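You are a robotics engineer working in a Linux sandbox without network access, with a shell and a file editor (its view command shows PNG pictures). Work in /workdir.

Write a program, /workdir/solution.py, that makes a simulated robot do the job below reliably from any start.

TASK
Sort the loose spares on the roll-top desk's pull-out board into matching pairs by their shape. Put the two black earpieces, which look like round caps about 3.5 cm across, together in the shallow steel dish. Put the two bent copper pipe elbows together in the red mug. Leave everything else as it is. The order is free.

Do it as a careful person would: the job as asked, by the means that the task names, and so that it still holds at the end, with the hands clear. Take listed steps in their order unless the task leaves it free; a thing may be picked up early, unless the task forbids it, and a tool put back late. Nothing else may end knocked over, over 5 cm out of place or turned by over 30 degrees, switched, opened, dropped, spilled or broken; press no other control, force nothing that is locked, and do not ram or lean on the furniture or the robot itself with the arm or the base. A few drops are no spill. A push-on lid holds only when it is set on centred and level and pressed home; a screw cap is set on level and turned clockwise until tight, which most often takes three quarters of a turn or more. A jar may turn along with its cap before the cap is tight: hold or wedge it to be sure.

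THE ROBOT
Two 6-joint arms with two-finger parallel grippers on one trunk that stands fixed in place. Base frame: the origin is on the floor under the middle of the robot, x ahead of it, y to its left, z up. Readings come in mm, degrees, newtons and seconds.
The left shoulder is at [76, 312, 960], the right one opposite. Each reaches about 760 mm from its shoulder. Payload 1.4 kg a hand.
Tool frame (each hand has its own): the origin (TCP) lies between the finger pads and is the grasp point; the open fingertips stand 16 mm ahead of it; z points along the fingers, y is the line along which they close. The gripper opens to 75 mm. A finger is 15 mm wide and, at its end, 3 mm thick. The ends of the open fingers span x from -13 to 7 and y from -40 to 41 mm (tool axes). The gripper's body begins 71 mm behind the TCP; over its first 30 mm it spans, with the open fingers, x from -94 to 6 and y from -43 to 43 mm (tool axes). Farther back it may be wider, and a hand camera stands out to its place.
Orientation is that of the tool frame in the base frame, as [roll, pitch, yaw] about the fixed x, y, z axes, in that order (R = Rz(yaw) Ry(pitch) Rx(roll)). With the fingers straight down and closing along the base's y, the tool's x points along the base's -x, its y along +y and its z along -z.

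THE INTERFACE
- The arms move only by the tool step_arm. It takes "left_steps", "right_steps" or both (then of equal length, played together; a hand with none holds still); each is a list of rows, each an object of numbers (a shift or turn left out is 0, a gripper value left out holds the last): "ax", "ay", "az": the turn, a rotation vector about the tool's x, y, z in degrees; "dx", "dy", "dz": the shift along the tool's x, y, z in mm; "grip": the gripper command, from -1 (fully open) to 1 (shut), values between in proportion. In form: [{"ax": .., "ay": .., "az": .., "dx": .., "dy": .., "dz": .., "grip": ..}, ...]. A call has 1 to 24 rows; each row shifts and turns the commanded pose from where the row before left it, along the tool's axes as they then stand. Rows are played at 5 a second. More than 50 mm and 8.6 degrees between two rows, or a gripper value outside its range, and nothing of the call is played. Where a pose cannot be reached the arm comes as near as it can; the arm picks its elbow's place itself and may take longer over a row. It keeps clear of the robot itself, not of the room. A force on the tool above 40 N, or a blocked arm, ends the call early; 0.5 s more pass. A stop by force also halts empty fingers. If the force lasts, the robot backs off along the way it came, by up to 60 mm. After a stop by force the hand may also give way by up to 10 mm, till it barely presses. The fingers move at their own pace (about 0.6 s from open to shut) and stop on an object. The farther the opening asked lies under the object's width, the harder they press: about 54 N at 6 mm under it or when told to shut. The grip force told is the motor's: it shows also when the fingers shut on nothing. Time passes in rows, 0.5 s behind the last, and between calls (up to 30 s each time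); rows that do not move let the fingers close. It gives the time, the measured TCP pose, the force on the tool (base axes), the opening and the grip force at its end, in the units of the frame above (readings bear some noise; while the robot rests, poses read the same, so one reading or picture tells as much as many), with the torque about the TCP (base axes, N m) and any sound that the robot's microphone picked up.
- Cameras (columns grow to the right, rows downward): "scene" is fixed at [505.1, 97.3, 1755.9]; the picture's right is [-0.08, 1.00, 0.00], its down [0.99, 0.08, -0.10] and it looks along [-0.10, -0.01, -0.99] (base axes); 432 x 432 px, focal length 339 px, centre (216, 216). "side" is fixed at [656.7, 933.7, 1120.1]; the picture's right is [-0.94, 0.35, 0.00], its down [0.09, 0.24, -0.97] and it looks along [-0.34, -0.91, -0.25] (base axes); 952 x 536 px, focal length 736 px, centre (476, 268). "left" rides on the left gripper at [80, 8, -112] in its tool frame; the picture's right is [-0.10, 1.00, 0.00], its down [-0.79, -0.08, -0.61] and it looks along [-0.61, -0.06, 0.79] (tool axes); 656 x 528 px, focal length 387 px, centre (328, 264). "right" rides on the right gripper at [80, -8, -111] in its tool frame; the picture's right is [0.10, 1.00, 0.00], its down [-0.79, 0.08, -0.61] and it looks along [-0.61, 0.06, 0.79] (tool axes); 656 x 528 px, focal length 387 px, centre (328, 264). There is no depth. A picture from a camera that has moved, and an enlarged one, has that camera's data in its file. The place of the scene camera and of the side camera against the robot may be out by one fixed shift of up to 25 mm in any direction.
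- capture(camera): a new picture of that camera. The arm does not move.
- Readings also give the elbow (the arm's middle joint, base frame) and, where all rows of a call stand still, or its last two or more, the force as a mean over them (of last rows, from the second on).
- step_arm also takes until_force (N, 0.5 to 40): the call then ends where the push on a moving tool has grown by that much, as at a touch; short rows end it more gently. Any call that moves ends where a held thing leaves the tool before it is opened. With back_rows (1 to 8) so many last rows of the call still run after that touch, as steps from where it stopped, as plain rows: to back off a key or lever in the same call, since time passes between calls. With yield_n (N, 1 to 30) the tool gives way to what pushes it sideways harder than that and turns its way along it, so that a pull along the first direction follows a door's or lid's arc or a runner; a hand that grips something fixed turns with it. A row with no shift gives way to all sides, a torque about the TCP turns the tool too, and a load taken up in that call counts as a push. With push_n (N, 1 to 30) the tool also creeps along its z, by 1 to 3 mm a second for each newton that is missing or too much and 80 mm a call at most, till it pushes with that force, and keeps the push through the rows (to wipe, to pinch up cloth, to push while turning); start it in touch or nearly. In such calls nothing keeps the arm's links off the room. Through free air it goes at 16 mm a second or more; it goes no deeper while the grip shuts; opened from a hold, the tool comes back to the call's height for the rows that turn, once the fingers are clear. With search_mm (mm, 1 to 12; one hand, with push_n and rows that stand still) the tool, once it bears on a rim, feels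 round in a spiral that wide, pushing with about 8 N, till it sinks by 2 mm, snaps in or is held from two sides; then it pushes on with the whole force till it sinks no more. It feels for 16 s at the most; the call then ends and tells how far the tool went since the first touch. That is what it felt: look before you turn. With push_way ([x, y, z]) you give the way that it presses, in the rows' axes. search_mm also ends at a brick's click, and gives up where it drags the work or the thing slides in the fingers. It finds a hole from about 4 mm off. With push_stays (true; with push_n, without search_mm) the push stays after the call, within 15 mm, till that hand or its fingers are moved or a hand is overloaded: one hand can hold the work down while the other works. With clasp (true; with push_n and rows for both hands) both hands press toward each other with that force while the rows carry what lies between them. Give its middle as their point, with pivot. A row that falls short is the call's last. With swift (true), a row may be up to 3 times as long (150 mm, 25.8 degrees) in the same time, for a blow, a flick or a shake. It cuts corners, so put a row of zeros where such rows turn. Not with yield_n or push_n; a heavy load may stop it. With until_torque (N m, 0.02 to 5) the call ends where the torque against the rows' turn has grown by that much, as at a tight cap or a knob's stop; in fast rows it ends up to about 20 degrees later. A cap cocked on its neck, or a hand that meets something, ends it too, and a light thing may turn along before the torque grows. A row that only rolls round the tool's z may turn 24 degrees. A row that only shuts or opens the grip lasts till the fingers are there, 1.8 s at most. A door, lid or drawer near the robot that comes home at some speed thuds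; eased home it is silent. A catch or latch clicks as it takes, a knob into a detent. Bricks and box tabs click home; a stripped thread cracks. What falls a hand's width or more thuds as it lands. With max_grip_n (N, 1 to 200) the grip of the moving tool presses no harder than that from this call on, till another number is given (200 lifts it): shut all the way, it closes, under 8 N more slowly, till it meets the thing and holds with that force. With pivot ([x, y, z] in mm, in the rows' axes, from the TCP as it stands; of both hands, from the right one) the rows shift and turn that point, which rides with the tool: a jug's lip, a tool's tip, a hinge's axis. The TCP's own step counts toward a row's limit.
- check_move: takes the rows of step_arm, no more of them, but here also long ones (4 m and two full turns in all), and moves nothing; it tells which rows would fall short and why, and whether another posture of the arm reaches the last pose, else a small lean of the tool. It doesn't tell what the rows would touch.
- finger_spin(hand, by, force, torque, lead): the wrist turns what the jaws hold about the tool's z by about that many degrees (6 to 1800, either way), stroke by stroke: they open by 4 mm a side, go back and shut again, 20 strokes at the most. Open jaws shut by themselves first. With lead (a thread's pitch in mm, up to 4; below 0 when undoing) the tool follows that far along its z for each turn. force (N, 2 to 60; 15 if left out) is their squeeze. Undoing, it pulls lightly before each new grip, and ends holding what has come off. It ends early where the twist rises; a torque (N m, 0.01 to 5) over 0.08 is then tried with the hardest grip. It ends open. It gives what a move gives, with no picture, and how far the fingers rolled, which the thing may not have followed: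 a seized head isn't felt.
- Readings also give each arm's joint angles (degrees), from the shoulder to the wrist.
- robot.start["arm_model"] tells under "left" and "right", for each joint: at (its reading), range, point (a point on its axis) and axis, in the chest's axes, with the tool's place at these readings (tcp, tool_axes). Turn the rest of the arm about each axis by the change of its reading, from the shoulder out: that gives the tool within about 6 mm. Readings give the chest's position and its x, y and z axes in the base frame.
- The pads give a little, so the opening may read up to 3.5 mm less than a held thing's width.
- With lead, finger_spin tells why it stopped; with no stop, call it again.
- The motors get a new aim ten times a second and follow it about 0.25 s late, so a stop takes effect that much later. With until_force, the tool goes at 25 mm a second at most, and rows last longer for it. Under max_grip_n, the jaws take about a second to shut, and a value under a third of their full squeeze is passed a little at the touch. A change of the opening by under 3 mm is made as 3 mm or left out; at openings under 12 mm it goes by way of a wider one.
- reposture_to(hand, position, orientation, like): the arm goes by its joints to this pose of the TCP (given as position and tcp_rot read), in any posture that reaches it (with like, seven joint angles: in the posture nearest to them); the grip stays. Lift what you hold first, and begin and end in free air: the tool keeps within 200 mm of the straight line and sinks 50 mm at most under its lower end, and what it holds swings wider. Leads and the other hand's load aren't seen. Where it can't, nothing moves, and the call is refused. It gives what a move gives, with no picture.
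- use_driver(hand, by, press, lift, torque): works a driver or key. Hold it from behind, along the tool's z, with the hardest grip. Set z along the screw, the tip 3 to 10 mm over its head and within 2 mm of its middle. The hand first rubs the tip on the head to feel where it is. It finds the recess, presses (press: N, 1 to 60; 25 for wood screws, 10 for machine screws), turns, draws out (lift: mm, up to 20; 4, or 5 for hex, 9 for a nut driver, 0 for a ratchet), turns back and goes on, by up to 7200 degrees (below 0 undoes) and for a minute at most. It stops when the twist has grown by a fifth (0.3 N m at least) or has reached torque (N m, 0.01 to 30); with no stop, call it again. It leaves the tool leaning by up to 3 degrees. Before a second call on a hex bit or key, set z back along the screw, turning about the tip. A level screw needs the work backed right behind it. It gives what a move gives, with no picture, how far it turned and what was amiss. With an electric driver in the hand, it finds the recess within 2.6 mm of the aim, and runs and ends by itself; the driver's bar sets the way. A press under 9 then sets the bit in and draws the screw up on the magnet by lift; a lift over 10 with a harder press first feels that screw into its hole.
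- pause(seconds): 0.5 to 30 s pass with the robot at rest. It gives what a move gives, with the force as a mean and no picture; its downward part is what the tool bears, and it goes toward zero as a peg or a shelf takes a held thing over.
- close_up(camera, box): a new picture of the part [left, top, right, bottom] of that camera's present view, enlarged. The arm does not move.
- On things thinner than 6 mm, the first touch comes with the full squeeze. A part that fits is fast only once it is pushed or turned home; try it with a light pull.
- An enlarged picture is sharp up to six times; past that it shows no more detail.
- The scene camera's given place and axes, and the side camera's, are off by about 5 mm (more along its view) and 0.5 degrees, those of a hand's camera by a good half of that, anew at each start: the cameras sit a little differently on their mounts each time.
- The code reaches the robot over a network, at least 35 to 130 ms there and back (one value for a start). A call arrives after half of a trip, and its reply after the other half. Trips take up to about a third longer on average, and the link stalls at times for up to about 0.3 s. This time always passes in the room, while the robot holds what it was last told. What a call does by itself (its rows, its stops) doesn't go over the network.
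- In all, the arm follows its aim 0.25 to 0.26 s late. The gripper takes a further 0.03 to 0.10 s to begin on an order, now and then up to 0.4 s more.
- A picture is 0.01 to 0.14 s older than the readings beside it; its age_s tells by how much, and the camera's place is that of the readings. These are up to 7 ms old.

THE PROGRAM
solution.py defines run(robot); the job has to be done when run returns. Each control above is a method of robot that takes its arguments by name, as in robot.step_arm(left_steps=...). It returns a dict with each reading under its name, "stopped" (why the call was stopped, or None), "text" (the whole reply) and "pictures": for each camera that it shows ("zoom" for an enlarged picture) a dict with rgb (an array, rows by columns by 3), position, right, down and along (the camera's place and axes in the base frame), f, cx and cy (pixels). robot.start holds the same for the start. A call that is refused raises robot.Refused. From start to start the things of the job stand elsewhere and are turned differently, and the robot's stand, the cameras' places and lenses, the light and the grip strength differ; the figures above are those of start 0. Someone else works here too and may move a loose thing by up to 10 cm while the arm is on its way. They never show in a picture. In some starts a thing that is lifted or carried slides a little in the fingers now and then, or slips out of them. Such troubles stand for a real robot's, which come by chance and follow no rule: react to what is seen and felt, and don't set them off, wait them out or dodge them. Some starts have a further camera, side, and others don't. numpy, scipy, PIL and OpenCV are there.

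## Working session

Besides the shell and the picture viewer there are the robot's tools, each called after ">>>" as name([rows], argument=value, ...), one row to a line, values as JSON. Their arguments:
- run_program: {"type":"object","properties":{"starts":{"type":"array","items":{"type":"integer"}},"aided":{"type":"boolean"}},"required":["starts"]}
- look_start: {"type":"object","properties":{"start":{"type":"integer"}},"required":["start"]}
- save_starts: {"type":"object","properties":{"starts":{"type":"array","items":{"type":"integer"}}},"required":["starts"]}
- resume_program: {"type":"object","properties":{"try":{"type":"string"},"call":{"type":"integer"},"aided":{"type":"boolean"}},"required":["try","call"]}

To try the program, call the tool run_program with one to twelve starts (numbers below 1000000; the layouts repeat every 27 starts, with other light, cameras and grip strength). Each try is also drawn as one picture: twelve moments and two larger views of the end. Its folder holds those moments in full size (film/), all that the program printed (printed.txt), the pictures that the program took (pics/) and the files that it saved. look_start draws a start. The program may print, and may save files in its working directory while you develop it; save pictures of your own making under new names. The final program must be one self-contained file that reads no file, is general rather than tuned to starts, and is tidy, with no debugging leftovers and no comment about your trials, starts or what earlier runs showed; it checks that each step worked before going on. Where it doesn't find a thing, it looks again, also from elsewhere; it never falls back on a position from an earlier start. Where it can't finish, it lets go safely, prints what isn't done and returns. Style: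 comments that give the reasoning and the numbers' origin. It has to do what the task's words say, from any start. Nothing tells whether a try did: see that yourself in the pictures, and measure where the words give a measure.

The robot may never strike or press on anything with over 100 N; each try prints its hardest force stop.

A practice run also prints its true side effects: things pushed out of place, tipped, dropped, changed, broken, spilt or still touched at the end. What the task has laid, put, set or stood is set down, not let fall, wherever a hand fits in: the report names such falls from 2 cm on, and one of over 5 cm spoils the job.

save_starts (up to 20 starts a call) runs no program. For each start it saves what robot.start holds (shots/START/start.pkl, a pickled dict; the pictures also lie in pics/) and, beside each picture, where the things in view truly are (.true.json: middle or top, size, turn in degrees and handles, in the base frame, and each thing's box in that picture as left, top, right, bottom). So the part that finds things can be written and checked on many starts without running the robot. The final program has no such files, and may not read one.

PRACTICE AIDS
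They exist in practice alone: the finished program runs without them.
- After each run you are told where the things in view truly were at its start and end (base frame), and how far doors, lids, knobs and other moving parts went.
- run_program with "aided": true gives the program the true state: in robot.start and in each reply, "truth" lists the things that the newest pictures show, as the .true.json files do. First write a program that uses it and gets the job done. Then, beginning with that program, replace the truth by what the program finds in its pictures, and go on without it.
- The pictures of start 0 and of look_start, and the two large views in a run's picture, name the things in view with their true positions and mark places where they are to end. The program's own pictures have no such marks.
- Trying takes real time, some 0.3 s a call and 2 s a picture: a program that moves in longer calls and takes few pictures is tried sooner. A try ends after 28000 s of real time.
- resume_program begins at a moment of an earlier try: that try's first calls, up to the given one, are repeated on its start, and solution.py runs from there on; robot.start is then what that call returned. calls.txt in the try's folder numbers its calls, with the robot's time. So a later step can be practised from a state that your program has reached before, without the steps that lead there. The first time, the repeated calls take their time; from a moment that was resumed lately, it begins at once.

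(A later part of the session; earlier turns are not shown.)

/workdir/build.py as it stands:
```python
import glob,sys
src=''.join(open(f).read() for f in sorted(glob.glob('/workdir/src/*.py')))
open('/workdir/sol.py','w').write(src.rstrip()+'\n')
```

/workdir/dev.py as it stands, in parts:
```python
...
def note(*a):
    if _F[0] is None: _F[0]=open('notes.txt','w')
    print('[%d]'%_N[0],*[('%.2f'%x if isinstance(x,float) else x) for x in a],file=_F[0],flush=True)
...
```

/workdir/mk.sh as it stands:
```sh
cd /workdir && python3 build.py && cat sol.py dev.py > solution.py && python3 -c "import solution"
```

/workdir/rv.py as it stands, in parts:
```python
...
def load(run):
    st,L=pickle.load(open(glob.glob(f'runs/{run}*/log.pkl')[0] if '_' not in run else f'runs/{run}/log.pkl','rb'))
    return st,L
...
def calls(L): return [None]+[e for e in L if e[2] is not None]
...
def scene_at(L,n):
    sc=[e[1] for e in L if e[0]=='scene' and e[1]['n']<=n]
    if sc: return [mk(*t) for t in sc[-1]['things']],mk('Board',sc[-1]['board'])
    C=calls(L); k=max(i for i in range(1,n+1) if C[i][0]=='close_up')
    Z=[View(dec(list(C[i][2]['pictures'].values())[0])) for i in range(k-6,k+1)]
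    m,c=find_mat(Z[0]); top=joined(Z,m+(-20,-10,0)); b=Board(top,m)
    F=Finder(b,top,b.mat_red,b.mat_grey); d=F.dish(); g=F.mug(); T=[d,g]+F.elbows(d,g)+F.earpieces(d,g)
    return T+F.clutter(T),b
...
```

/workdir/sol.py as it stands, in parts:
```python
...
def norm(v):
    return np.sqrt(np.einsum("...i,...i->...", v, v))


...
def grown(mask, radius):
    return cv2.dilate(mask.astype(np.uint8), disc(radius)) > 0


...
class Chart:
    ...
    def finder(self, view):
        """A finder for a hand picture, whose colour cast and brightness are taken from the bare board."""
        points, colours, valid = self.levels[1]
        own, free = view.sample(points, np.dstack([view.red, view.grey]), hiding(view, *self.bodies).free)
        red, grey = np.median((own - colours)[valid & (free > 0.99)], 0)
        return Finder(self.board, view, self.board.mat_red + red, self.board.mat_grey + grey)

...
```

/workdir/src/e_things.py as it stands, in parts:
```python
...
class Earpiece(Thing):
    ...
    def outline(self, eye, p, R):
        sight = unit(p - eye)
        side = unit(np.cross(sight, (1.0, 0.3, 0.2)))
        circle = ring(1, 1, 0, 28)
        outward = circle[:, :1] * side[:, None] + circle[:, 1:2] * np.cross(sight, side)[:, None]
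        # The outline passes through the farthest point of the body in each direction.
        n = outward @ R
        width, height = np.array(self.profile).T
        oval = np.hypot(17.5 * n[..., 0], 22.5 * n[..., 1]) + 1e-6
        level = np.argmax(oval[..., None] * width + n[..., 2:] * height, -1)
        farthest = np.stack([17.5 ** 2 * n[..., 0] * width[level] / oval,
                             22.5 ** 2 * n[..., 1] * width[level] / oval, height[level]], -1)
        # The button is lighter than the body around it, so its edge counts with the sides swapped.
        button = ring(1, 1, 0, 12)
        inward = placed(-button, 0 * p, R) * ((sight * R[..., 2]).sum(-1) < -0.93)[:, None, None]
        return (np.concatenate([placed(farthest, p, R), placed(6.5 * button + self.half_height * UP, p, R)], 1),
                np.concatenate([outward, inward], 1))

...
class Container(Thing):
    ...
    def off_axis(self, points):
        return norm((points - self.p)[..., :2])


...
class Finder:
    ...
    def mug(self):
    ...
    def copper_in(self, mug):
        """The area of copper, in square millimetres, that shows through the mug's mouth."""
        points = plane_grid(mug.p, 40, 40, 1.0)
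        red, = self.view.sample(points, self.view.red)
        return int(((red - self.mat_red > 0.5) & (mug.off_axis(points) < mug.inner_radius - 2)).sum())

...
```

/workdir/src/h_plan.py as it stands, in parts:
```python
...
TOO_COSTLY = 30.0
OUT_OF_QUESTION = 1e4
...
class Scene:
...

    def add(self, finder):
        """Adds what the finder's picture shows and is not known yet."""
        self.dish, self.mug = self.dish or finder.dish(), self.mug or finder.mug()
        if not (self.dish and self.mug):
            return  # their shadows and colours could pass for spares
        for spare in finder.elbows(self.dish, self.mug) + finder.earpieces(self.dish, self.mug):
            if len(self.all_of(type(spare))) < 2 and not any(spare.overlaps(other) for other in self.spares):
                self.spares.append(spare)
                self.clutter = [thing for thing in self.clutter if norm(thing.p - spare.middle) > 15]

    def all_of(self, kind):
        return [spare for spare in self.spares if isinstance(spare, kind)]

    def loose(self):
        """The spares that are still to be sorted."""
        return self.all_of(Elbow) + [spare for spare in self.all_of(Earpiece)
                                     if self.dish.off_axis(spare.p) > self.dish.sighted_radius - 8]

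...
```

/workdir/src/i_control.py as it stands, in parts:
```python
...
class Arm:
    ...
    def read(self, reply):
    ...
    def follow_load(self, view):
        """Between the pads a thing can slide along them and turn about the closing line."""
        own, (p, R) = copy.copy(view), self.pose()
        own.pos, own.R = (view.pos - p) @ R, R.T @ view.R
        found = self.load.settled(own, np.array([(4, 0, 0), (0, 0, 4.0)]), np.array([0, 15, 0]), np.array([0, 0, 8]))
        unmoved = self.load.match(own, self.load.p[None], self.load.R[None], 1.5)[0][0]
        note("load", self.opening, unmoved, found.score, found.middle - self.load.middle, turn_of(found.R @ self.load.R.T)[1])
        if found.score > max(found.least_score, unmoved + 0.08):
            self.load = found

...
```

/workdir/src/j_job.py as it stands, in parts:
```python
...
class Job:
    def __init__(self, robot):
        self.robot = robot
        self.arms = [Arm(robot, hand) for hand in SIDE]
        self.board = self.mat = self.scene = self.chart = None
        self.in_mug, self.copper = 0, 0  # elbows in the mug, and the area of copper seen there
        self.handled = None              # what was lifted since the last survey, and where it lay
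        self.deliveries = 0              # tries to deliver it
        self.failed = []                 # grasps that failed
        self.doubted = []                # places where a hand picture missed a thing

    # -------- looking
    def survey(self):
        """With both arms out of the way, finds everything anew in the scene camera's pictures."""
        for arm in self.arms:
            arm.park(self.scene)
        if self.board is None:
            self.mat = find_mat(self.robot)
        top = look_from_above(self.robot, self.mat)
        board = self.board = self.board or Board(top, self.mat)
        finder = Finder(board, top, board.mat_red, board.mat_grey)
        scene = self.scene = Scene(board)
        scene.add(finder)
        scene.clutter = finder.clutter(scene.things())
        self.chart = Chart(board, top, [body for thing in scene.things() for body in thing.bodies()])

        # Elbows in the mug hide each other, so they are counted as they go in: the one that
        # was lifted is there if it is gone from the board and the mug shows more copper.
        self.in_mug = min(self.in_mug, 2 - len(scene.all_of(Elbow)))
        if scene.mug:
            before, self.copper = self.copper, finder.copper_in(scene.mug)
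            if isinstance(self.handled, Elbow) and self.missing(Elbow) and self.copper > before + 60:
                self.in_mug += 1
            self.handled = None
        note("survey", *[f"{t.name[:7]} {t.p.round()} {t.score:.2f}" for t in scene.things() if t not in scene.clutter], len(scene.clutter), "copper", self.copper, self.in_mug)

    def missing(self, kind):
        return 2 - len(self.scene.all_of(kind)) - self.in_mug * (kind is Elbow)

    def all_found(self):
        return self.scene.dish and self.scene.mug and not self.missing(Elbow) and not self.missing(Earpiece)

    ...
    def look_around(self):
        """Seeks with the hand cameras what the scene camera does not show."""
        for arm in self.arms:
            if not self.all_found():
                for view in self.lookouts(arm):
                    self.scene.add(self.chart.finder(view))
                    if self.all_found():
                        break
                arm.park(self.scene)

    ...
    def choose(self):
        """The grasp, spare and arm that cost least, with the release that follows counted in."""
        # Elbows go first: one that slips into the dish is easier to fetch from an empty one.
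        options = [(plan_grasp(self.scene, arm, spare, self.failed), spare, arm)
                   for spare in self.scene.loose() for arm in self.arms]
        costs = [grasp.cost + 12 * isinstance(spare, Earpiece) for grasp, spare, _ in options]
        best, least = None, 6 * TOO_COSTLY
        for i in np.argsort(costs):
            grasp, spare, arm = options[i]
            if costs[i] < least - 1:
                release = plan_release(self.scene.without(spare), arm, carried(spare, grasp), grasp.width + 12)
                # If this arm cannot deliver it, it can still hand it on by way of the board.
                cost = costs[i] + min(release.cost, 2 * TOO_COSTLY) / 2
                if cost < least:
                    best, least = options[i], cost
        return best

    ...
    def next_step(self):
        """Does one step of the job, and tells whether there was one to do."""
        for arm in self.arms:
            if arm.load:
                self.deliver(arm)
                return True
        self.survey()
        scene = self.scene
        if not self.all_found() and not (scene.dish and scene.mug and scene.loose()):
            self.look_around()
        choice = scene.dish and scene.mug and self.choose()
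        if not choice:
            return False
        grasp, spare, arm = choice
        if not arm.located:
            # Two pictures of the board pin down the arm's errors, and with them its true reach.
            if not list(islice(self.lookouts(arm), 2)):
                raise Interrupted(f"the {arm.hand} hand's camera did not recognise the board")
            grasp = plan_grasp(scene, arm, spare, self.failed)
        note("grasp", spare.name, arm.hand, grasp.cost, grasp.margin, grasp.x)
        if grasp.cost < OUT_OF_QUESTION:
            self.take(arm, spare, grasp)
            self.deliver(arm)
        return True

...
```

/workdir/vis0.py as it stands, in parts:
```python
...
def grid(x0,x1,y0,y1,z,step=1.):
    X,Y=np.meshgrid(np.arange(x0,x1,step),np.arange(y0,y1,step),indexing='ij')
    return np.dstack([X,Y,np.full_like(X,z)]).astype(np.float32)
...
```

View /workdir/v/b.png

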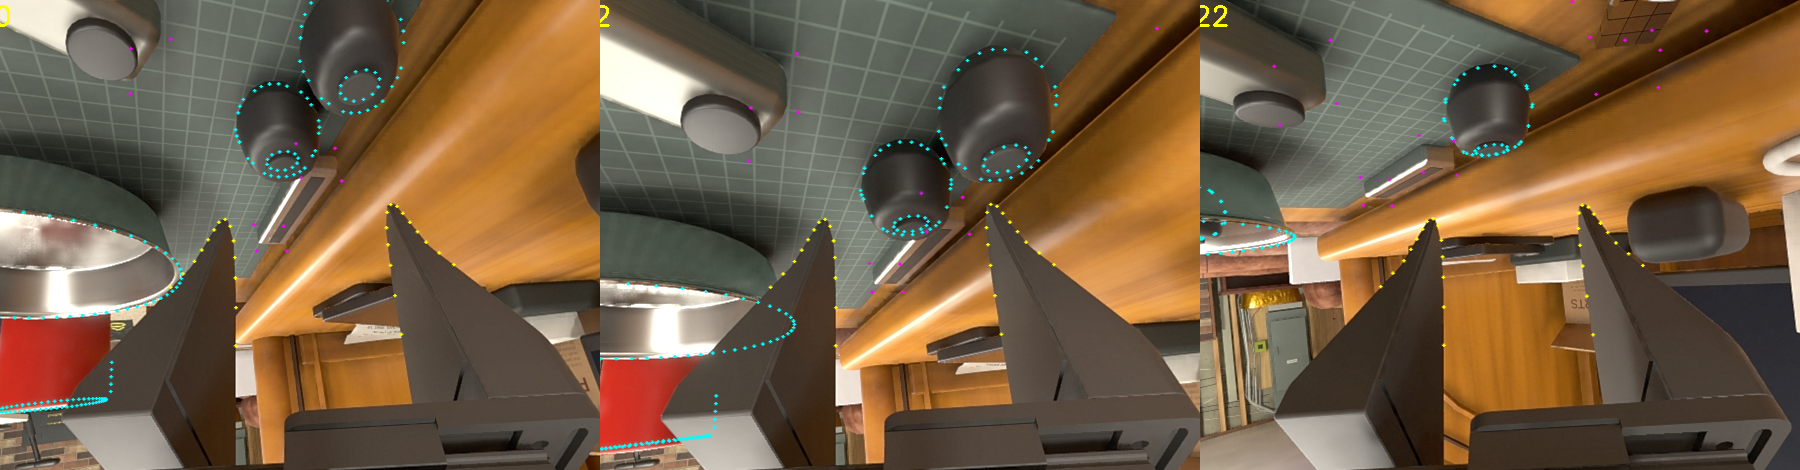

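```bash
cd /workdir && sed -i 's/.sum(-1) < -0.93)\[:, None, None\]/.sum(-1) < -0.9)[:, None, None]/; s/# The button is lighter than the body around it, so its edge counts with the sides swapped./# From above the button is lighter than the body, so its edge counts with the sides swapped./' src/e_things.py && python3 build.py; for r in 011_start7 012_start6; do echo $r; grep -B14 -A8 "slid" runs/$r/notes.txt | grep -v " reg " | cut -c1-170; done; grep -B6 -A1 "red mug is not" runs/012_start20/notes.txt | cut -c1-200 | head -12
```

```text
011_start7
[19] check copper elbow 0.89 [-0.2 -0.1 -0.3] 0.40
[20] miss 0.50 [-0.3 -0.2 -1.2]
[21] width 17.20 18
[24] load 17.20 0.71 0.85 [-0.   0.   0.2] 4.50
[24] release 1.57 [-59.1   5.9 -47.8  -1.1  -1.5  22.1   0. ]
[27] load 17.20 0.49 0.55 [-1.6  0.   1.4] 0.75
[27] check red mug 0.86 [ 4.2 -3.2  3.5] 0.00
[28] mid 1.49
[29] load 17.20 0.46 0.55 [ 1.4  0.  -6.1] 12.00
[29] check red mug 0.87 [ 4.5 -3.2  3.5] 0.00
[29] OVER the copper elbow has slid in the fingers
[31] load 17.20 0.57 0.58 [0.1 0.  0.5] 3.00
[31] release 3.70 [-56.4   8.4 -62.4  -1.9   0.9   9.9   0. ]
[33] load 17.20 0.60 0.64 [-1.3  0.   2.2] -0.75
[33] check red mug 0.89 [ 2.2 -0.9  4.8] 0.00
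[34] mid 1.76
[35] load 17.20 0.64 0.70 [ 1.4  0.  -2. ] 1.50
012_start6
[49] grasp copper elbow right 0.62 6.57 [  1.5   0.3   1.5   0.1 -26.5  -1.    6.6   0.4  23.3]
[52] check copper elbow 0.72 [-0.3  0.5 -0.2] -0.40
[53] mid 1.23
[54] check copper elbow 0.72 [0.1 0.1 0. ] 0.40
[56] miss 2.19 [ 1.9  0.1 -0.6]
[57] width 17.20 18
[60] load 17.20 0.37 0.49 [-8.2  0.  -8. ] 27.75
[60] release 7.28 [ 39.6  10.6 -63.2  -1.9  -2.9   0.7   0. ]
[62] load 17.20 0.39 0.80 [8.9 0.  7.4] -25.50
[62] check red mug 0.93 [0.9 4.5 1.4] 0.00
[62] OVER the copper elbow has slid in the fingers
[64] load 17.20 0.90 0.90 [-0.4  0.   1. ] 0.00
[64] release 4.26 [ -4.6   6.5 -64.6  -2.8  -0.6  10.2   0. ]
[66] load 17.20 0.39 0.57 [-2.   0.   1.8] 0.00
[66] check red mug 0.94 [ 1.4 -0.9  1.4] 0.00
[67] mid 1.10
[68] load 17.20 0.59 0.60 [-1.3  0.   2.2] -1.50
[54] survey steel d [575. -23. 795.] 0.98 red mug [ 569. -179.  846.] 0.95 copper  [ 681. -195.  759.] 0.85 earpiec [684.  72. 766.] 0.95 earpiec [696. 115. 766.] 0.93 3 copper 578 1
[56]   reg 0.67 [-0.9 -2.9 15.4 -0.3  0.5  1.5] sd [16.5 16.3 16.5  2.4  2.7  2.4]
[58]   reg 0.68 [-0.2 -0.6 -1.  -0.2  0.1  0.1] sd [1.6 1.2 1.3 0.3 0.4 0.2]
[58] grasp copper elbow right 10.45 4.32 [  0.6  -0.5  16.3  15.9 -46.8  -4.8   4.8   0.6  14.9]
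[62]   reg 0.42 [-1.3 -2.8  0.3 -0.1 -0.4  0.1] sd [2.2 2.8 1.6 0.5 0.8 0.6]
[62] check red mug nan [-9.  -9.  -2.2] 348.00
[62] OVER the red mug is not where it was
[70] survey steel d [575. -23. 795.] 0.98 red mug [ 569. -179.  846.] 0.95 copper  [ 680. -195.  759.] 0.85 earpiec [684.  72. 766.] 0.96 earpiec [695. 115. 766.] 0.93 3 copper 577 1
```

```bash
cd /workdir && python3 rv.py 011_start7 24 27 29 31 33 35 && cp v/a.png v/b.png && python3 rv.py 012_start6 60 62 64 66 68 && python3 - <<'E'
from rv import *
for run,ns in(('011_start7',(21,22,24,27,29,31,33,35)),('012_start6',(57,58,60,62,64,66,68))):
    st,L=load(run);C=calls(L)
    for n in ns:
        r=C[n][2];k=[e[1] for e in L if e[0]=='look' and e[1]['n']==n]
        if not k: continue
        p,R=k[0]['pose'];T,b=scene_at(L,n);di=[t for t in T if isinstance(t,Dish)][0];o=di.p-[x for x in st['truth'] if 'dish' in x['name']][0]['centre']
        e=min([x for x in r['truth'] if 'elbow' in x['name']],key=lambda x:norm(x['centre']+o-p),default=None)
        if e: print(run,n,((e['centre']+o*(1,1,0)+(0,0,b.z-735)-p)@R).round(1),'model',(k[0]['load'][1]+k[0]['load'][2]@[10.5,10.5,0]).round(1),e['yaw'],e['tilt'])
E
```

```text
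011_start7 24 [  9.7 -11.    8.2] model [ 10.5 -10.5   8.4] 55.0 1
011_start7 27 [ 14.3 -12.3   8.9] model [ 10.5 -10.5   8.4] 115.0 48
011_start7 29 [ 15.  -12.4   8.9] model [ 12.  -10.5   2.8] 115.0 48
011_start7 31 [ 11.3 -10.7   8.4] model [ 12.  -10.5   2.8] 115.0 49
011_start7 33 [ 14.4 -11.2   8.4] model [ 12.  -10.5   2.8] 108.0 63
011_start7 35 [ 13.2 -11.8   8.4] model [ 12.  -10.5   2.8] 107.0 64
012_start6 60 [ 12.9 -11.2   2.8] model [  5.9 -10.6  -4.9] -132.0 1
012_start6 62 [ 14.8 -13.2   4.3] model [ 14.  -10.6   1.7] -147.0 36
012_start6 64 [ 13.8 -13.    4.8] model [ 14.  -10.6   1.7] -147.0 36
012_start6 66 [ 14.1 -10.1   4.7] model [ 12.  -10.6   3.5] 172.0 37
012_start6 68 [14.4 -9.5  5. ] model [ 12.  -10.6   3.5] 172.0 37
```

View /workdir/v/b.png

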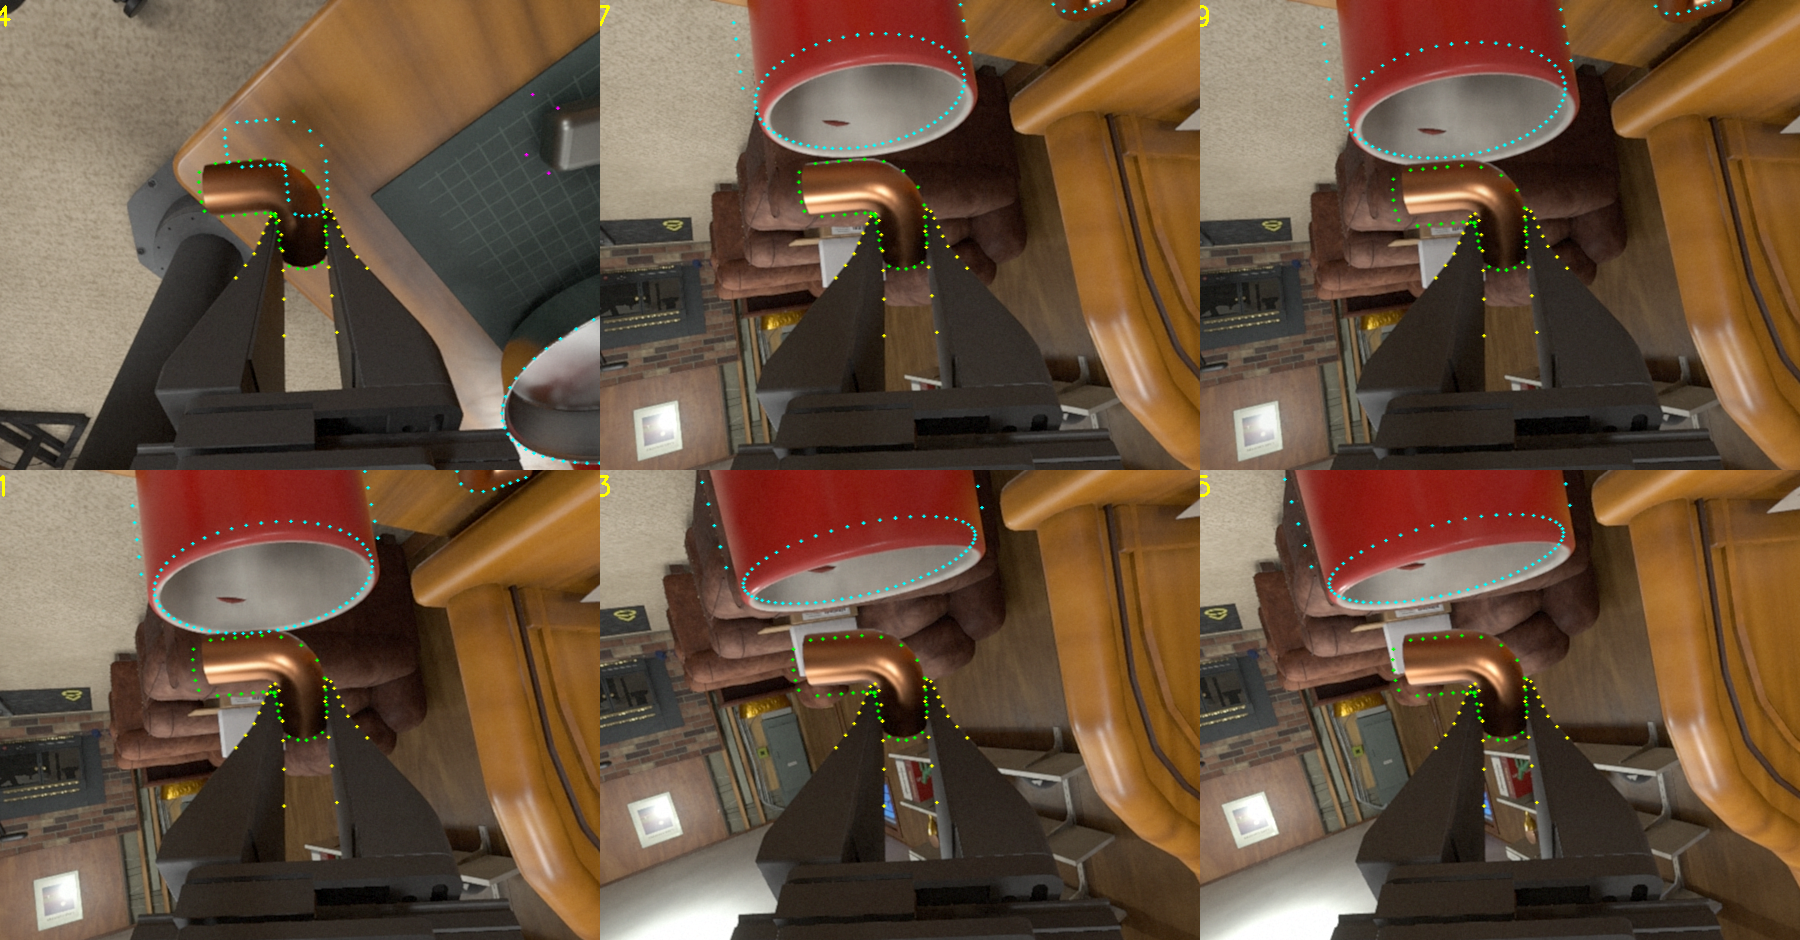

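View /workdir/v/a.png

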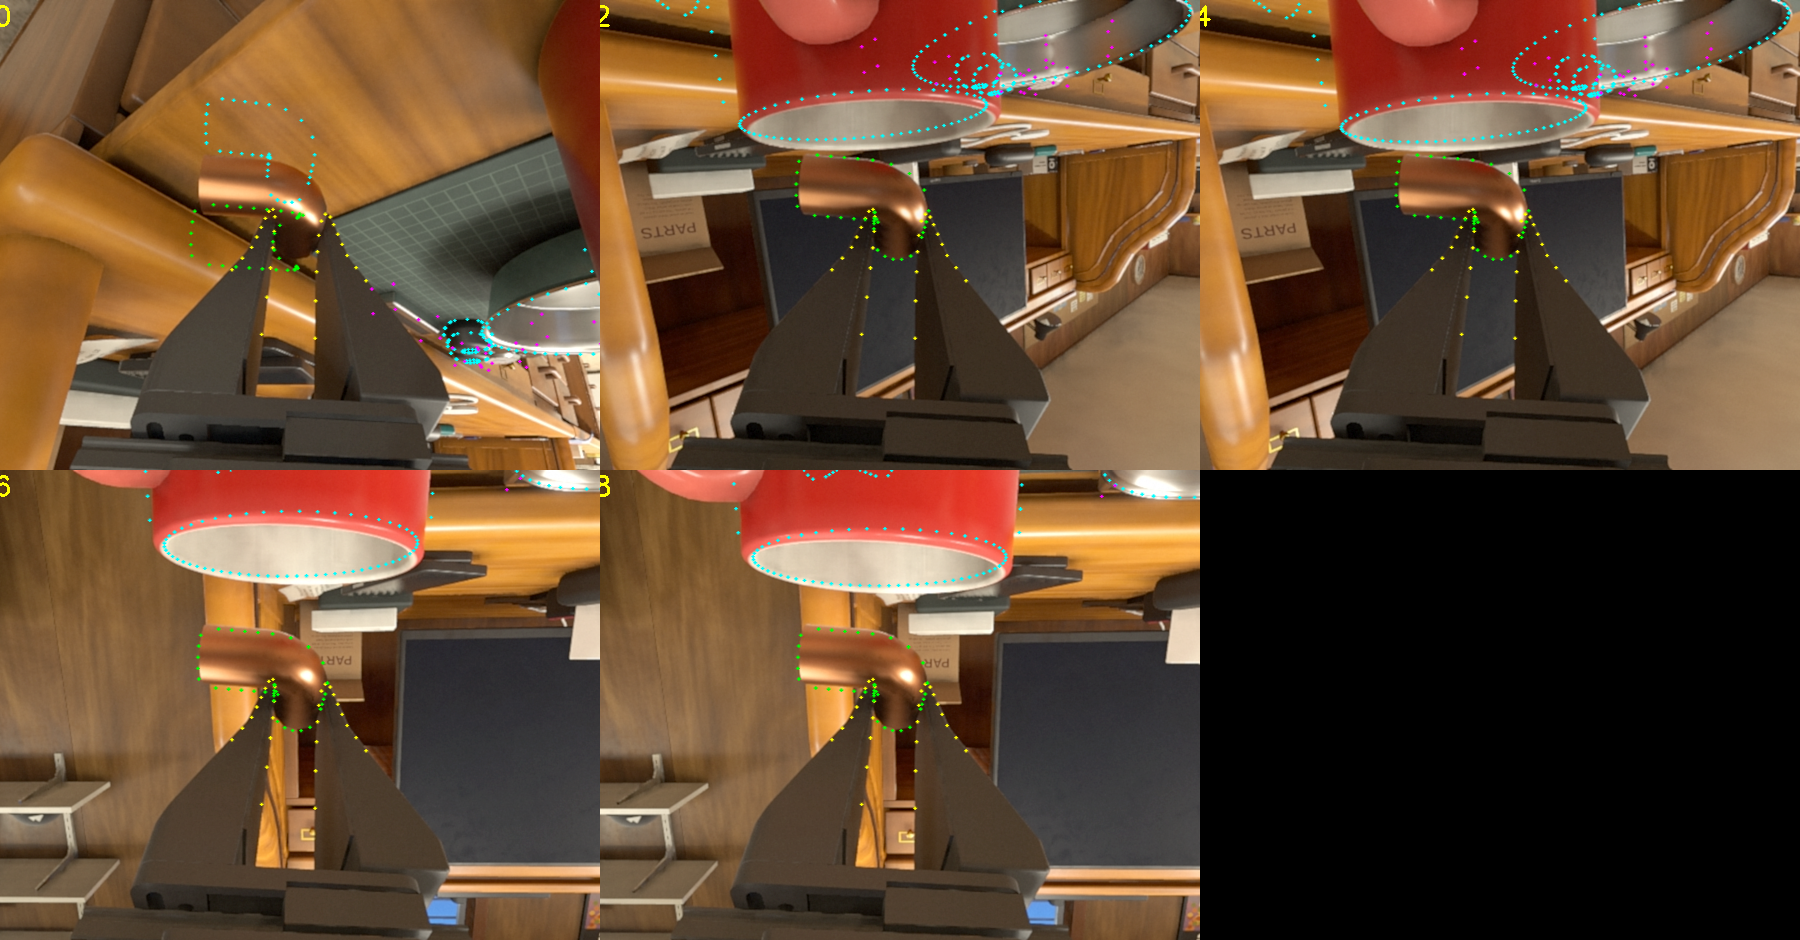

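```bash
cd /workdir && python3 - <<'E'
def sub(f,*pairs):
    s=open(f).read()
    for a,b in pairs:
        assert s.count(a)==1,(f,a,s.count(a))
        s=s.replace(a,b)
    open(f,'w').write(s)
sub('src/i_control.py',("        if found.score > max(found.least_score, unmoved + 0.08):","        if found.score > max(found.sure_score, unmoved + 0.15):  # a reddish room behind it gives chance fits"))
sub('src/h_plan.py',('''    def add(self, finder):
        """Adds what the finder's picture shows and is not known yet."""''','''    def add(self, finder, in_mug=0):
        """Adds what the finder's picture shows and is not known yet; in_mug elbows are not sought."""'''),
("            if len(self.all_of(type(spare))) < 2 and not","            if self.missing(type(spare), in_mug) and not"),
('''    def loose(self):''','''    def missing(self, kind, in_mug):
        return 2 - len(self.all_of(kind)) - in_mug * (kind is Elbow)

    def loose(self):'''))
sub('src/e_things.py',('''"""The area of copper, in square millimetres, that shows through the mug's mouth."""''','''"""Where copper shows through the mug's mouth, on a millimetre grid."""'''),
("return int(((red - self.mat_red > 0.5) & (mug.off_axis(points) < mug.inner_radius - 2)).sum())","return (red - self.mat_red > 0.5) & (mug.off_axis(points) < mug.inner_radius - 2)"))
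sub('src/j_job.py',
("        self.in_mug, self.copper = 0, 0  # elbows in the mug, and the area of copper seen there\n        self.handled = None              # what was lifted since the last survey, and where it lay\n        self.deliveries = 0              # tries to deliver it\n        self.failed = []                 # grasps that failed\n        self.doubted = []                # places where a hand picture missed a thing\n",
 "        self.in_mug = 0      # elbows in the mug\n        self.copper = None   # where the last survey showed copper in it\n        self.handled = None  # what was lifted since the last survey, and where it lay\n        self.deliveries = 0  # tries to deliver it\n        self.failed = []     # grasps that failed\n        self.doubted = []    # places where a hand picture missed a thing\n"),
("the mug shows more copper.","the mug shows new copper."),
("""            if isinstance(self.handled, Elbow) and self.missing(Elbow) and self.copper > before + 60:
                self.in_mug += 1
""","""            if before is not None and isinstance(self.handled, Elbow) and self.missing(Elbow):
                note("new copper", (self.copper & ~grown(before, 1)).sum())
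                self.in_mug += int((self.copper & ~grown(before, 1)).sum() > 40)  # a whole one covers 900
"""),
('"copper", self.copper, self.in_mug)','"copper", self.copper.sum(), self.in_mug)'),
("        return 2 - len(self.scene.all_of(kind)) - self.in_mug * (kind is Elbow)","        return self.scene.missing(kind, self.in_mug)"),
("self.scene.add(self.chart.finder(view))","self.scene.add(self.chart.finder(view), self.in_mug)\n                    note('around', [(t.name, t.p.round(), t.score) for t in self.scene.spares])"),
("        if not self.all_found() and not (scene.dish and scene.mug and scene.loose()):","        if not self.all_found() and not scene.loose():"),
("        choice = scene.dish and scene.mug and self.choose()","        choice = self.choose()"),
("best, least = None, 6 * TOO_COSTLY","best, least = None, 3 * TOO_COSTLY"),
("        if grasp.cost < OUT_OF_QUESTION:","        if grasp.cost < 3 * TOO_COSTLY:"),
)
E
sh mk.sh
```

```text
(no output)
```

>>> run_program(starts=[11,12,13,14,15,16,17,18,19,21,22,23], aided=true)

```text
start 11: the program ran to its end; ended at 231 s after 128 calls; force stops 0; side effects: none; picture: runs/013_start11/film.png
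truly, at the start (base frame, mm): earpiece middle [597.0, 220.0, 750.0], turned -150.0 degrees; steel parts dish middle [475.0, 82.0, 759.0], turned 180.0 degrees; earpiece middle [585.0, 177.0, 751.0], turned -150.0 degrees; copper elbow middle [492.0, 289.0, 744.0], turned -142.0 degrees; mug middle [414.0, -83.0, 783.0], turned -144.0 degrees; copper elbow middle [578.0, -95.0, 744.0], turned -131.0 degrees; case opener middle [510.0, 217.0, 747.0], turned 155.0 degrees; work mat middle [520.0, 105.0, 736.0], turned -179.0 degrees; wristwatch middle [588.0, 306.0, 741.0], turned -140.0 degrees; link tool middle [613.0, 110.0, 744.0], turned 180.0 degrees; roll-top desk right writing board middle [588.0, 92.0, 725.0], slid to 300.0 (shut 0.0, open 320.0)
truly, at the end (base frame, mm): earpiece middle [482.0, 55.0, 764.0], turned 164.0 degrees; steel parts dish middle [475.0, 82.0, 759.0], turned 180.0 degrees; earpiece middle [487.0, 104.0, 765.0], turned -155.0 degrees; copper elbow middle [427.0, -77.0, 752.0], turned -48.0 degrees; mug middle [415.0, -83.0, 783.0], turned -144.0 degrees; copper elbow middle [438.0, -69.0, 763.0], turned -83.0 degrees; case opener middle [510.0, 217.0, 747.0], turned 155.0 degrees
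truly, parts that move: roll-top desk right writing board slides from 0 (shut) to 320 (open) mm: 300 at the start, 299.9 to 300 on the way, 299.9 at the end
Done: earpieces in the dish, elbows in the mug.

start 12: the program ran to its end; ended at 236 s after 129 calls; force stops 0; side effects: none; picture: runs/013_start12/film.png
truly, at the start (base frame, mm): earpiece middle [646.0, 170.0, 750.0], turned -150.0 degrees; steel parts dish middle [525.0, 33.0, 759.0], turned 180.0 degrees; earpiece middle [635.0, 127.0, 751.0], turned -150.0 degrees; copper elbow middle [505.0, 251.0, 744.0], turned -141.0 degrees; mug middle [467.0, -128.0, 783.0], turned -114.0 degrees; copper elbow middle [612.0, -164.0, 744.0], turned 102.0 degrees; black desk chair backrest middle [207.0, 655.0, 742.0], turned to -0.0 degrees (shut 0.0, open 18.0)
truly, at the end (base frame, mm): earpiece middle [496.0, 22.0, 764.0], turned 145.0 degrees; steel parts dish middle [525.0, 32.0, 759.0], turned 180.0 degrees; earpiece middle [552.0, 39.0, 765.0], turned -175.0 degrees; copper elbow middle [473.0, -112.0, 753.0], turned 133.0 degrees; mug middle [467.0, -128.0, 783.0], turned -114.0 degrees; copper elbow middle [480.0, -115.0, 771.0], turned 48.0 degrees; black desk chair backrest middle [207.0, 655.0, 742.0], turned to -0.0 degrees (shut 0.0, open 18.0)
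truly, parts that move: black desk chair backrest turns from 0 (shut) to 18 (open) degrees: -0 at the start, -0 to -0 on the way, -0 at the end; roll-top desk right writing board slides from 0 (shut) to 320 (open) mm: 300 at the start, 300 to 300 on the way, 300 at the end
Done: earpieces in the dish, elbows in the mug.

start 13: the program ran to its end; ended at 252 s after 115 calls; force stops 0; side effects: mug tipped; mug was pushed out of place; picture: runs/013_start13/film.png
truly, at the start (base frame, mm): earpiece middle [646.0, 120.0, 750.0], turned -150.0 degrees; steel parts dish middle [525.0, -18.0, 759.0], turned 180.0 degrees; earpiece middle [635.0, 77.0, 751.0], turned -150.0 degrees; copper elbow middle [438.0, 109.0, 744.0], turned 28.0 degrees; mug middle [481.0, -170.0, 784.0], turned 177.0 degrees; copper elbow middle [622.0, -194.0, 744.0], turned -128.0 degrees; case opener middle [560.0, 117.0, 747.0], turned 155.0 degrees; work mat middle [570.0, 5.0, 736.0], turned -179.0 degrees; wristwatch middle [638.0, 206.0, 741.0], turned -140.0 degrees
truly, at the end (base frame, mm): earpiece middle [646.0, 120.0, 750.0], turned -150.0 degrees; steel parts dish middle [526.0, -17.0, 759.0], turned 180.0 degrees; earpiece middle [634.0, 77.0, 751.0], turned -150.0 degrees; copper elbow middle [447.0, -115.0, 757.0], turned -38.0 degrees; mug middle [432.0, -114.0, 767.0], turned -130.0 degrees; copper elbow middle [618.0, -195.0, 744.0], turned -135.0 degrees; black desk chair backrest middle [207.0, 605.0, 742.0], turned to -0.0 degrees (shut 0.0, open 18.0)
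truly, parts that move: black desk chair backrest turns from 0 (shut) to 18 (open) degrees: -0 at the start, -0 to -0 on the way, -0 at the end; roll-top desk right writing board slides from 0 (shut) to 320 (open) mm: 300 at the start, 299.9 to 300.2 on the way, 300.2 at the end
The red mug is not where it was.
Not done: the red mug was not found; one copper elbow is seen neither in the red mug nor on the board; one earpiece is seen neither in the steel dish nor on the board; one earpiece is seen neither in the steel dish nor on the board.

start 14: the program ran to its end; ended at 255 s after 145 calls; force stops 0; side effects: none; picture: runs/013_start14/film.png
truly, at the start (base frame, mm): earpiece middle [696.0, 170.0, 750.0], turned -150.0 degrees; steel parts dish middle [575.0, 32.0, 759.0], turned 180.0 degrees; earpiece middle [685.0, 127.0, 751.0], turned -150.0 degrees; copper elbow middle [474.0, 186.0, 744.0], turned -67.0 degrees; mug middle [505.0, -127.0, 783.0], turned -95.0 degrees; copper elbow middle [655.0, -116.0, 744.0], turned 158.0 degrees; case opener middle [610.0, 167.0, 747.0], turned 155.0 degrees
truly, at the end (base frame, mm): earpiece middle [554.0, 14.0, 764.0], turned 166.0 degrees; steel parts dish middle [575.0, 32.0, 759.0], turned 180.0 degrees; earpiece middle [605.0, 27.0, 765.0], turned -137.0 degrees; copper elbow middle [500.0, -112.0, 752.0], turned -67.0 degrees; mug middle [505.0, -127.0, 783.0], turned -95.0 degrees; copper elbow middle [506.0, -103.0, 763.0], turned 60.0 degrees; black desk chair backrest middle [257.0, 655.0, 742.0], turned to -0.0 degrees (shut 0.0, open 18.0)
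truly, parts that move: black desk chair backrest turns from 0 (shut) to 18 (open) degrees: -0 at the start, -0 to -0 on the way, -0 at the end; roll-top desk right writing board slides from 0 (shut) to 320 (open) mm: 300 at the start, 300 to 300 on the way, 300 at the end
Done: earpieces in the dish, elbows in the mug.

start 15: the program ran to its end; ended at 310 s after 174 calls; force stops 0; side effects: none; picture: runs/013_start15/film.png
truly, at the start (base frame, mm): earpiece middle [647.0, 170.0, 750.0], turned -150.0 degrees; steel parts dish middle [525.0, 32.0, 759.0], turned 180.0 degrees; earpiece middle [635.0, 127.0, 751.0], turned -150.0 degrees; copper elbow middle [521.0, 231.0, 744.0], turned 74.0 degrees; mug middle [495.0, -130.0, 783.0], turned -90.0 degrees; copper elbow middle [587.0, -156.0, 744.0], turned -99.0 degrees; case opener middle [560.0, 167.0, 747.0], turned 155.0 degrees; work mat middle [570.0, 55.0, 736.0], turned -179.0 degrees
truly, at the end (base frame, mm): earpiece middle [515.0, 6.0, 764.0], turned -174.0 degrees; steel parts dish middle [526.0, 32.0, 759.0], turned 180.0 degrees; earpiece middle [560.0, 36.0, 765.0], turned -132.0 degrees; copper elbow middle [491.0, -120.0, 756.0], turned 162.0 degrees; mug middle [495.0, -130.0, 783.0], turned -90.0 degrees; copper elbow middle [504.0, -106.0, 764.0], turned 156.0 degrees; black desk chair backrest middle [207.0, 655.0, 742.0], turned to -0.0 degrees (shut 0.0, open 18.0)
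truly, parts that move: black desk chair backrest turns from 0 (shut) to 18 (open) degrees: -0 at the start, -0 to -0 on the way, -0 at the end; roll-top desk right writing board slides from 0 (shut) to 320 (open) mm: 300 at the start, 299.9 to 300 on the way, 299.9 at the end
Trying again: the copper elbow is not where it was.
Trying again: the earpiece is not where it was.
Trying again: the earpiece is not where it was.
Done: earpieces in the dish, elbows in the mug.

start 16: the program ran to its end; ended at 246 s after 136 calls; force stops 0; side effects: none; picture: runs/013_start16/film.png
truly, at the start (base frame, mm): earpiece middle [646.0, 120.0, 750.0], turned -150.0 degrees; steel parts dish middle [525.0, -17.0, 759.0], turned 180.0 degrees; earpiece middle [635.0, 77.0, 751.0], turned -150.0 degrees; copper elbow middle [421.0, 198.0, 744.0], turned -176.0 degrees; mug middle [495.0, -179.0, 783.0], turned -90.0 degrees; copper elbow middle [621.0, -203.0, 744.0], turned -141.0 degrees; case opener middle [560.0, 117.0, 747.0], turned 155.0 degrees; work mat middle [570.0, 5.0, 736.0], turned -179.0 degrees; wristwatch middle [638.0, 207.0, 741.0], turned -140.0 degrees
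truly, at the end (base frame, mm): earpiece middle [536.0, -45.0, 764.0], turned 165.0 degrees; steel parts dish middle [525.0, -17.0, 759.0], turned 180.0 degrees; earpiece middle [519.0, 6.0, 765.0], turned -101.0 degrees; copper elbow middle [490.0, -161.0, 753.0], turned 88.0 degrees; mug middle [495.0, -180.0, 783.0], turned -90.0 degrees; copper elbow middle [499.0, -159.0, 771.0], turned -96.0 degrees; black desk chair backrest middle [207.0, 605.0, 742.0], turned to -0.0 degrees (shut 0.0, open 18.0)
truly, parts that move: black desk chair backrest turns from 0 (shut) to 18 (open) degrees: -0 at the start, -0 to -0 on the way, -0 at the end; roll-top desk right writing board slides from 0 (shut) to 320 (open) mm: 300 at the start, 299.9 to 300 on the way, 299.9 at the end
Done: earpieces in the dish, elbows in the mug.

start 17: the program ran to its end; ended at 258 s after 142 calls; force stops 0; side effects: none; picture: runs/013_start17/film.png
truly, at the start (base frame, mm): earpiece middle [647.0, 170.0, 750.0], turned -150.0 degrees; steel parts dish middle [525.0, 32.0, 759.0], turned 180.0 degrees; earpiece middle [635.0, 127.0, 751.0], turned -150.0 degrees; copper elbow middle [470.0, 249.0, 744.0], turned -115.0 degrees; mug middle [495.0, -130.0, 783.0], turned -90.0 degrees; copper elbow middle [595.0, -130.0, 744.0], turned -116.0 degrees; case opener middle [560.0, 167.0, 747.0], turned 155.0 degrees; work mat middle [570.0, 55.0, 736.0], turned -179.0 degrees
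truly, at the end (base frame, mm): earpiece middle [522.0, 6.0, 764.0], turned 173.0 degrees; steel parts dish middle [525.0, 32.0, 759.0], turned 180.0 degrees; earpiece middle [536.0, 58.0, 765.0], turned -142.0 degrees; copper elbow middle [490.0, -112.0, 753.0], turned 137.0 degrees; mug middle [495.0, -130.0, 783.0], turned -90.0 degrees; copper elbow middle [499.0, -109.0, 771.0], turned 179.0 degrees; black desk chair backrest middle [207.0, 655.0, 742.0], turned to -0.0 degrees (shut 0.0, open 18.0)
truly, parts that move: black desk chair backrest turns from 0 (shut) to 18 (open) degrees: -0 at the start, -0 to -0 on the way, -0 at the end; roll-top desk right writing board slides from 0 (shut) to 320 (open) mm: 300 at the start, 299.9 to 300 on the way, 299.9 at the end
Trying again: the copper elbow has slid in the fingers.
Done: earpieces in the dish, elbows in the mug.

start 18: the program ran to its end; ended at 222 s after 127 calls; force stops 0; side effects: none; picture: runs/013_start18/film.png
truly, at the start (base frame, mm): earpiece middle [646.0, 220.0, 750.0], turned -150.0 degrees; steel parts dish middle [525.0, 83.0, 759.0], turned 180.0 degrees; earpiece middle [635.0, 177.0, 751.0], turned -150.0 degrees; copper elbow middle [553.0, 284.0, 744.0], turned -160.0 degrees; mug middle [495.0, -79.0, 783.0], turned -90.0 degrees; copper elbow middle [630.0, -66.0, 744.0], turned -50.0 degrees; case opener middle [560.0, 217.0, 747.0], turned 155.0 degrees; work mat middle [570.0, 105.0, 736.0], turned -179.0 degrees
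truly, at the end (base frame, mm): earpiece middle [512.0, 56.0, 764.0], turned -173.0 degrees; steel parts dish middle [525.0, 82.0, 759.0], turned 180.0 degrees; earpiece middle [550.0, 100.0, 765.0], turned -96.0 degrees; copper elbow middle [489.0, -64.0, 761.0], turned 7.0 degrees; mug middle [495.0, -80.0, 783.0], turned -90.0 degrees; copper elbow middle [503.0, -61.0, 795.0], turned 1.0 degrees; case opener middle [560.0, 217.0, 747.0], turned 155.0 degrees
truly, parts that move: roll-top desk right writing board slides from 0 (shut) to 320 (open) mm: 300 at the start, 299.9 to 300 on the way, 299.9 at the end
Trying again: the copper elbow has slid in the fingers.
Done: earpieces in the dish, elbows in the mug.

start 19: the program ran to its end; ended at 246 s after 134 calls; force stops 0; side effects: none; picture: runs/013_start19/film.png
truly, at the start (base frame, mm): earpiece middle [646.0, 170.0, 750.0], turned -150.0 degrees; steel parts dish middle [525.0, 33.0, 759.0], turned 180.0 degrees; earpiece middle [635.0, 127.0, 751.0], turned -150.0 degrees; copper elbow middle [529.0, 228.0, 744.0], turned 73.0 degrees; mug middle [495.0, -129.0, 783.0], turned -90.0 degrees; copper elbow middle [578.0, -113.0, 744.0], turned 180.0 degrees; black desk chair backrest middle [207.0, 655.0, 742.0], turned to -0.0 degrees (shut 0.0, open 18.0)
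truly, at the end (base frame, mm): earpiece middle [507.0, 19.0, 764.0], turned 140.0 degrees; steel parts dish middle [525.0, 32.0, 759.0], turned 180.0 degrees; earpiece middle [548.0, 48.0, 765.0], turned -98.0 degrees; copper elbow middle [498.0, -97.0, 764.0], turned 91.0 degrees; mug middle [495.0, -130.0, 783.0], turned -90.0 degrees; copper elbow middle [487.0, -126.0, 762.0], turned -32.0 degrees; black desk chair backrest middle [207.0, 655.0, 742.0], turned to -0.0 degrees (shut 0.0, open 18.0)
truly, parts that move: black desk chair backrest turns from 0 (shut) to 18 (open) degrees: -0 at the start, -0 to -0 on the way, -0 at the end; roll-top desk right writing board slides from 0 (shut) to 320 (open) mm: 300 at the start, 300 to 300.2 on the way, 300.2 at the end; roll-top desk right top drawer slides from 0 (shut) to 400 (open) mm: 0 at the start, 0 to 0 on the way, 0 at the end
Done: earpieces in the dish, elbows in the mug.

start 21: the program ran to its end; ended at 242 s after 129 calls; force stops 0; side effects: none; picture: runs/013_start21/film.png
truly, at the start (base frame, mm): earpiece middle [596.0, 220.0, 750.0], turned -150.0 degrees; steel parts dish middle [475.0, 83.0, 759.0], turned 180.0 degrees; earpiece middle [585.0, 177.0, 751.0], turned -150.0 degrees; copper elbow middle [422.0, 299.0, 744.0], turned 88.0 degrees; mug middle [445.0, -79.0, 783.0], turned -90.0 degrees; copper elbow middle [527.0, -74.0, 744.0], turned -161.0 degrees; black desk chair backrest middle [157.0, 705.0, 742.0], turned to -0.0 degrees (shut 0.0, open 18.0); work mat middle [520.0, 105.0, 736.0], turned -179.0 degrees
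truly, at the end (base frame, mm): earpiece middle [465.0, 58.0, 764.0], turned 163.0 degrees; steel parts dish middle [475.0, 82.0, 759.0], turned 180.0 degrees; earpiece middle [475.0, 112.0, 765.0], turned -67.0 degrees; copper elbow middle [434.0, -49.0, 754.0], turned 3.0 degrees; mug middle [445.0, -80.0, 783.0], turned -91.0 degrees; copper elbow middle [442.0, -65.0, 771.0], turned -84.0 degrees; case opener middle [510.0, 217.0, 747.0], turned 155.0 degrees
truly, parts that move: black desk chair backrest turns from 0 (shut) to 18 (open) degrees: -0 at the start, -0 to -0 on the way, -0 at the end; roll-top desk right writing board slides from 0 (shut) to 320 (open) mm: 300 at the start, 300 to 300 on the way, 300 at the end
Done: earpieces in the dish, elbows in the mug.

start 22: the program ran to its end; ended at 258 s after 139 calls; force stops 0; side effects: none; picture: runs/013_start22/film.png
truly, at the start (base frame, mm): earpiece middle [647.0, 220.0, 750.0], turned -150.0 degrees; steel parts dish middle [525.0, 82.0, 759.0], turned 180.0 degrees; earpiece middle [635.0, 177.0, 751.0], turned -150.0 degrees; copper elbow middle [531.0, 287.0, 744.0], turned -55.0 degrees; mug middle [495.0, -80.0, 783.0], turned -90.0 degrees; copper elbow middle [572.0, -70.0, 744.0], turned 175.0 degrees; case opener middle [560.0, 217.0, 747.0], turned 155.0 degrees; work mat middle [570.0, 105.0, 736.0], turned -179.0 degrees; wristwatch middle [638.0, 306.0, 741.0], turned -140.0 degrees
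truly, at the end (base frame, mm): earpiece middle [516.0, 57.0, 764.0], turned 145.0 degrees; steel parts dish middle [525.0, 82.0, 759.0], turned 180.0 degrees; earpiece middle [554.0, 88.0, 765.0], turned -90.0 degrees; copper elbow middle [492.0, -73.0, 763.0], turned -105.0 degrees; mug middle [495.0, -80.0, 783.0], turned -90.0 degrees; copper elbow middle [487.0, -54.0, 771.0], turned -1.0 degrees; case opener middle [560.0, 217.0, 747.0], turned 155.0 degrees
truly, parts that move: roll-top desk right writing board slides from 0 (shut) to 320 (open) mm: 300 at the start, 300 to 300.1 on the way, 300.1 at the end
Done: earpieces in the dish, elbows in the mug.

start 23: the program ran to its end; ended at 382 s after 186 calls; force stops 0; side effects: mug tipped; mug was pushed out of place; desk right board was changed; picture: runs/013_start23/film.png
truly, at the start (base frame, mm): earpiece middle [647.0, 170.0, 750.0], turned -150.0 degrees; steel parts dish middle [525.0, 32.0, 759.0], turned 180.0 degrees; earpiece middle [635.0, 127.0, 751.0], turned -150.0 degrees; copper elbow middle [536.0, 229.0, 744.0], turned 70.0 degrees; mug middle [471.0, -96.0, 785.0], turned 180.0 degrees; copper elbow middle [598.0, -150.0, 744.0], turned 71.0 degrees; case opener middle [560.0, 167.0, 747.0], turned 155.0 degrees; work mat middle [570.0, 55.0, 736.0], turned -179.0 degrees
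truly, at the end (base frame, mm): earpiece middle [533.0, 7.0, 764.0], turned 174.0 degrees; steel parts dish middle [536.0, 32.0, 759.0], turned 180.0 degrees; earpiece middle [530.0, 59.0, 765.0], turned -67.0 degrees; copper elbow middle [491.0, -101.0, 763.0], turned 130.0 degrees; mug middle [461.0, -102.0, 780.0], turned -179.0 degrees; copper elbow middle [477.0, -96.0, 777.0], turned -97.0 degrees
truly, parts that move: roll-top desk right writing board slides from 0 (shut) to 320 (open) mm: 300 at the start, 289.2 to 300.1 on the way, 289.2 at the end; black desk chair backrest turns from 0 (shut) to 18 (open) degrees: -0 at the start, -0 to -0 on the way, -0 at the end
Trying again: the red mug is not where it was.
Not done: the red mug was not found; one copper elbow is seen neither in the red mug nor on the board; one earpiece is seen neither in the steel dish nor on the board; one earpiece is seen neither in the steel dish nor on the board.
```

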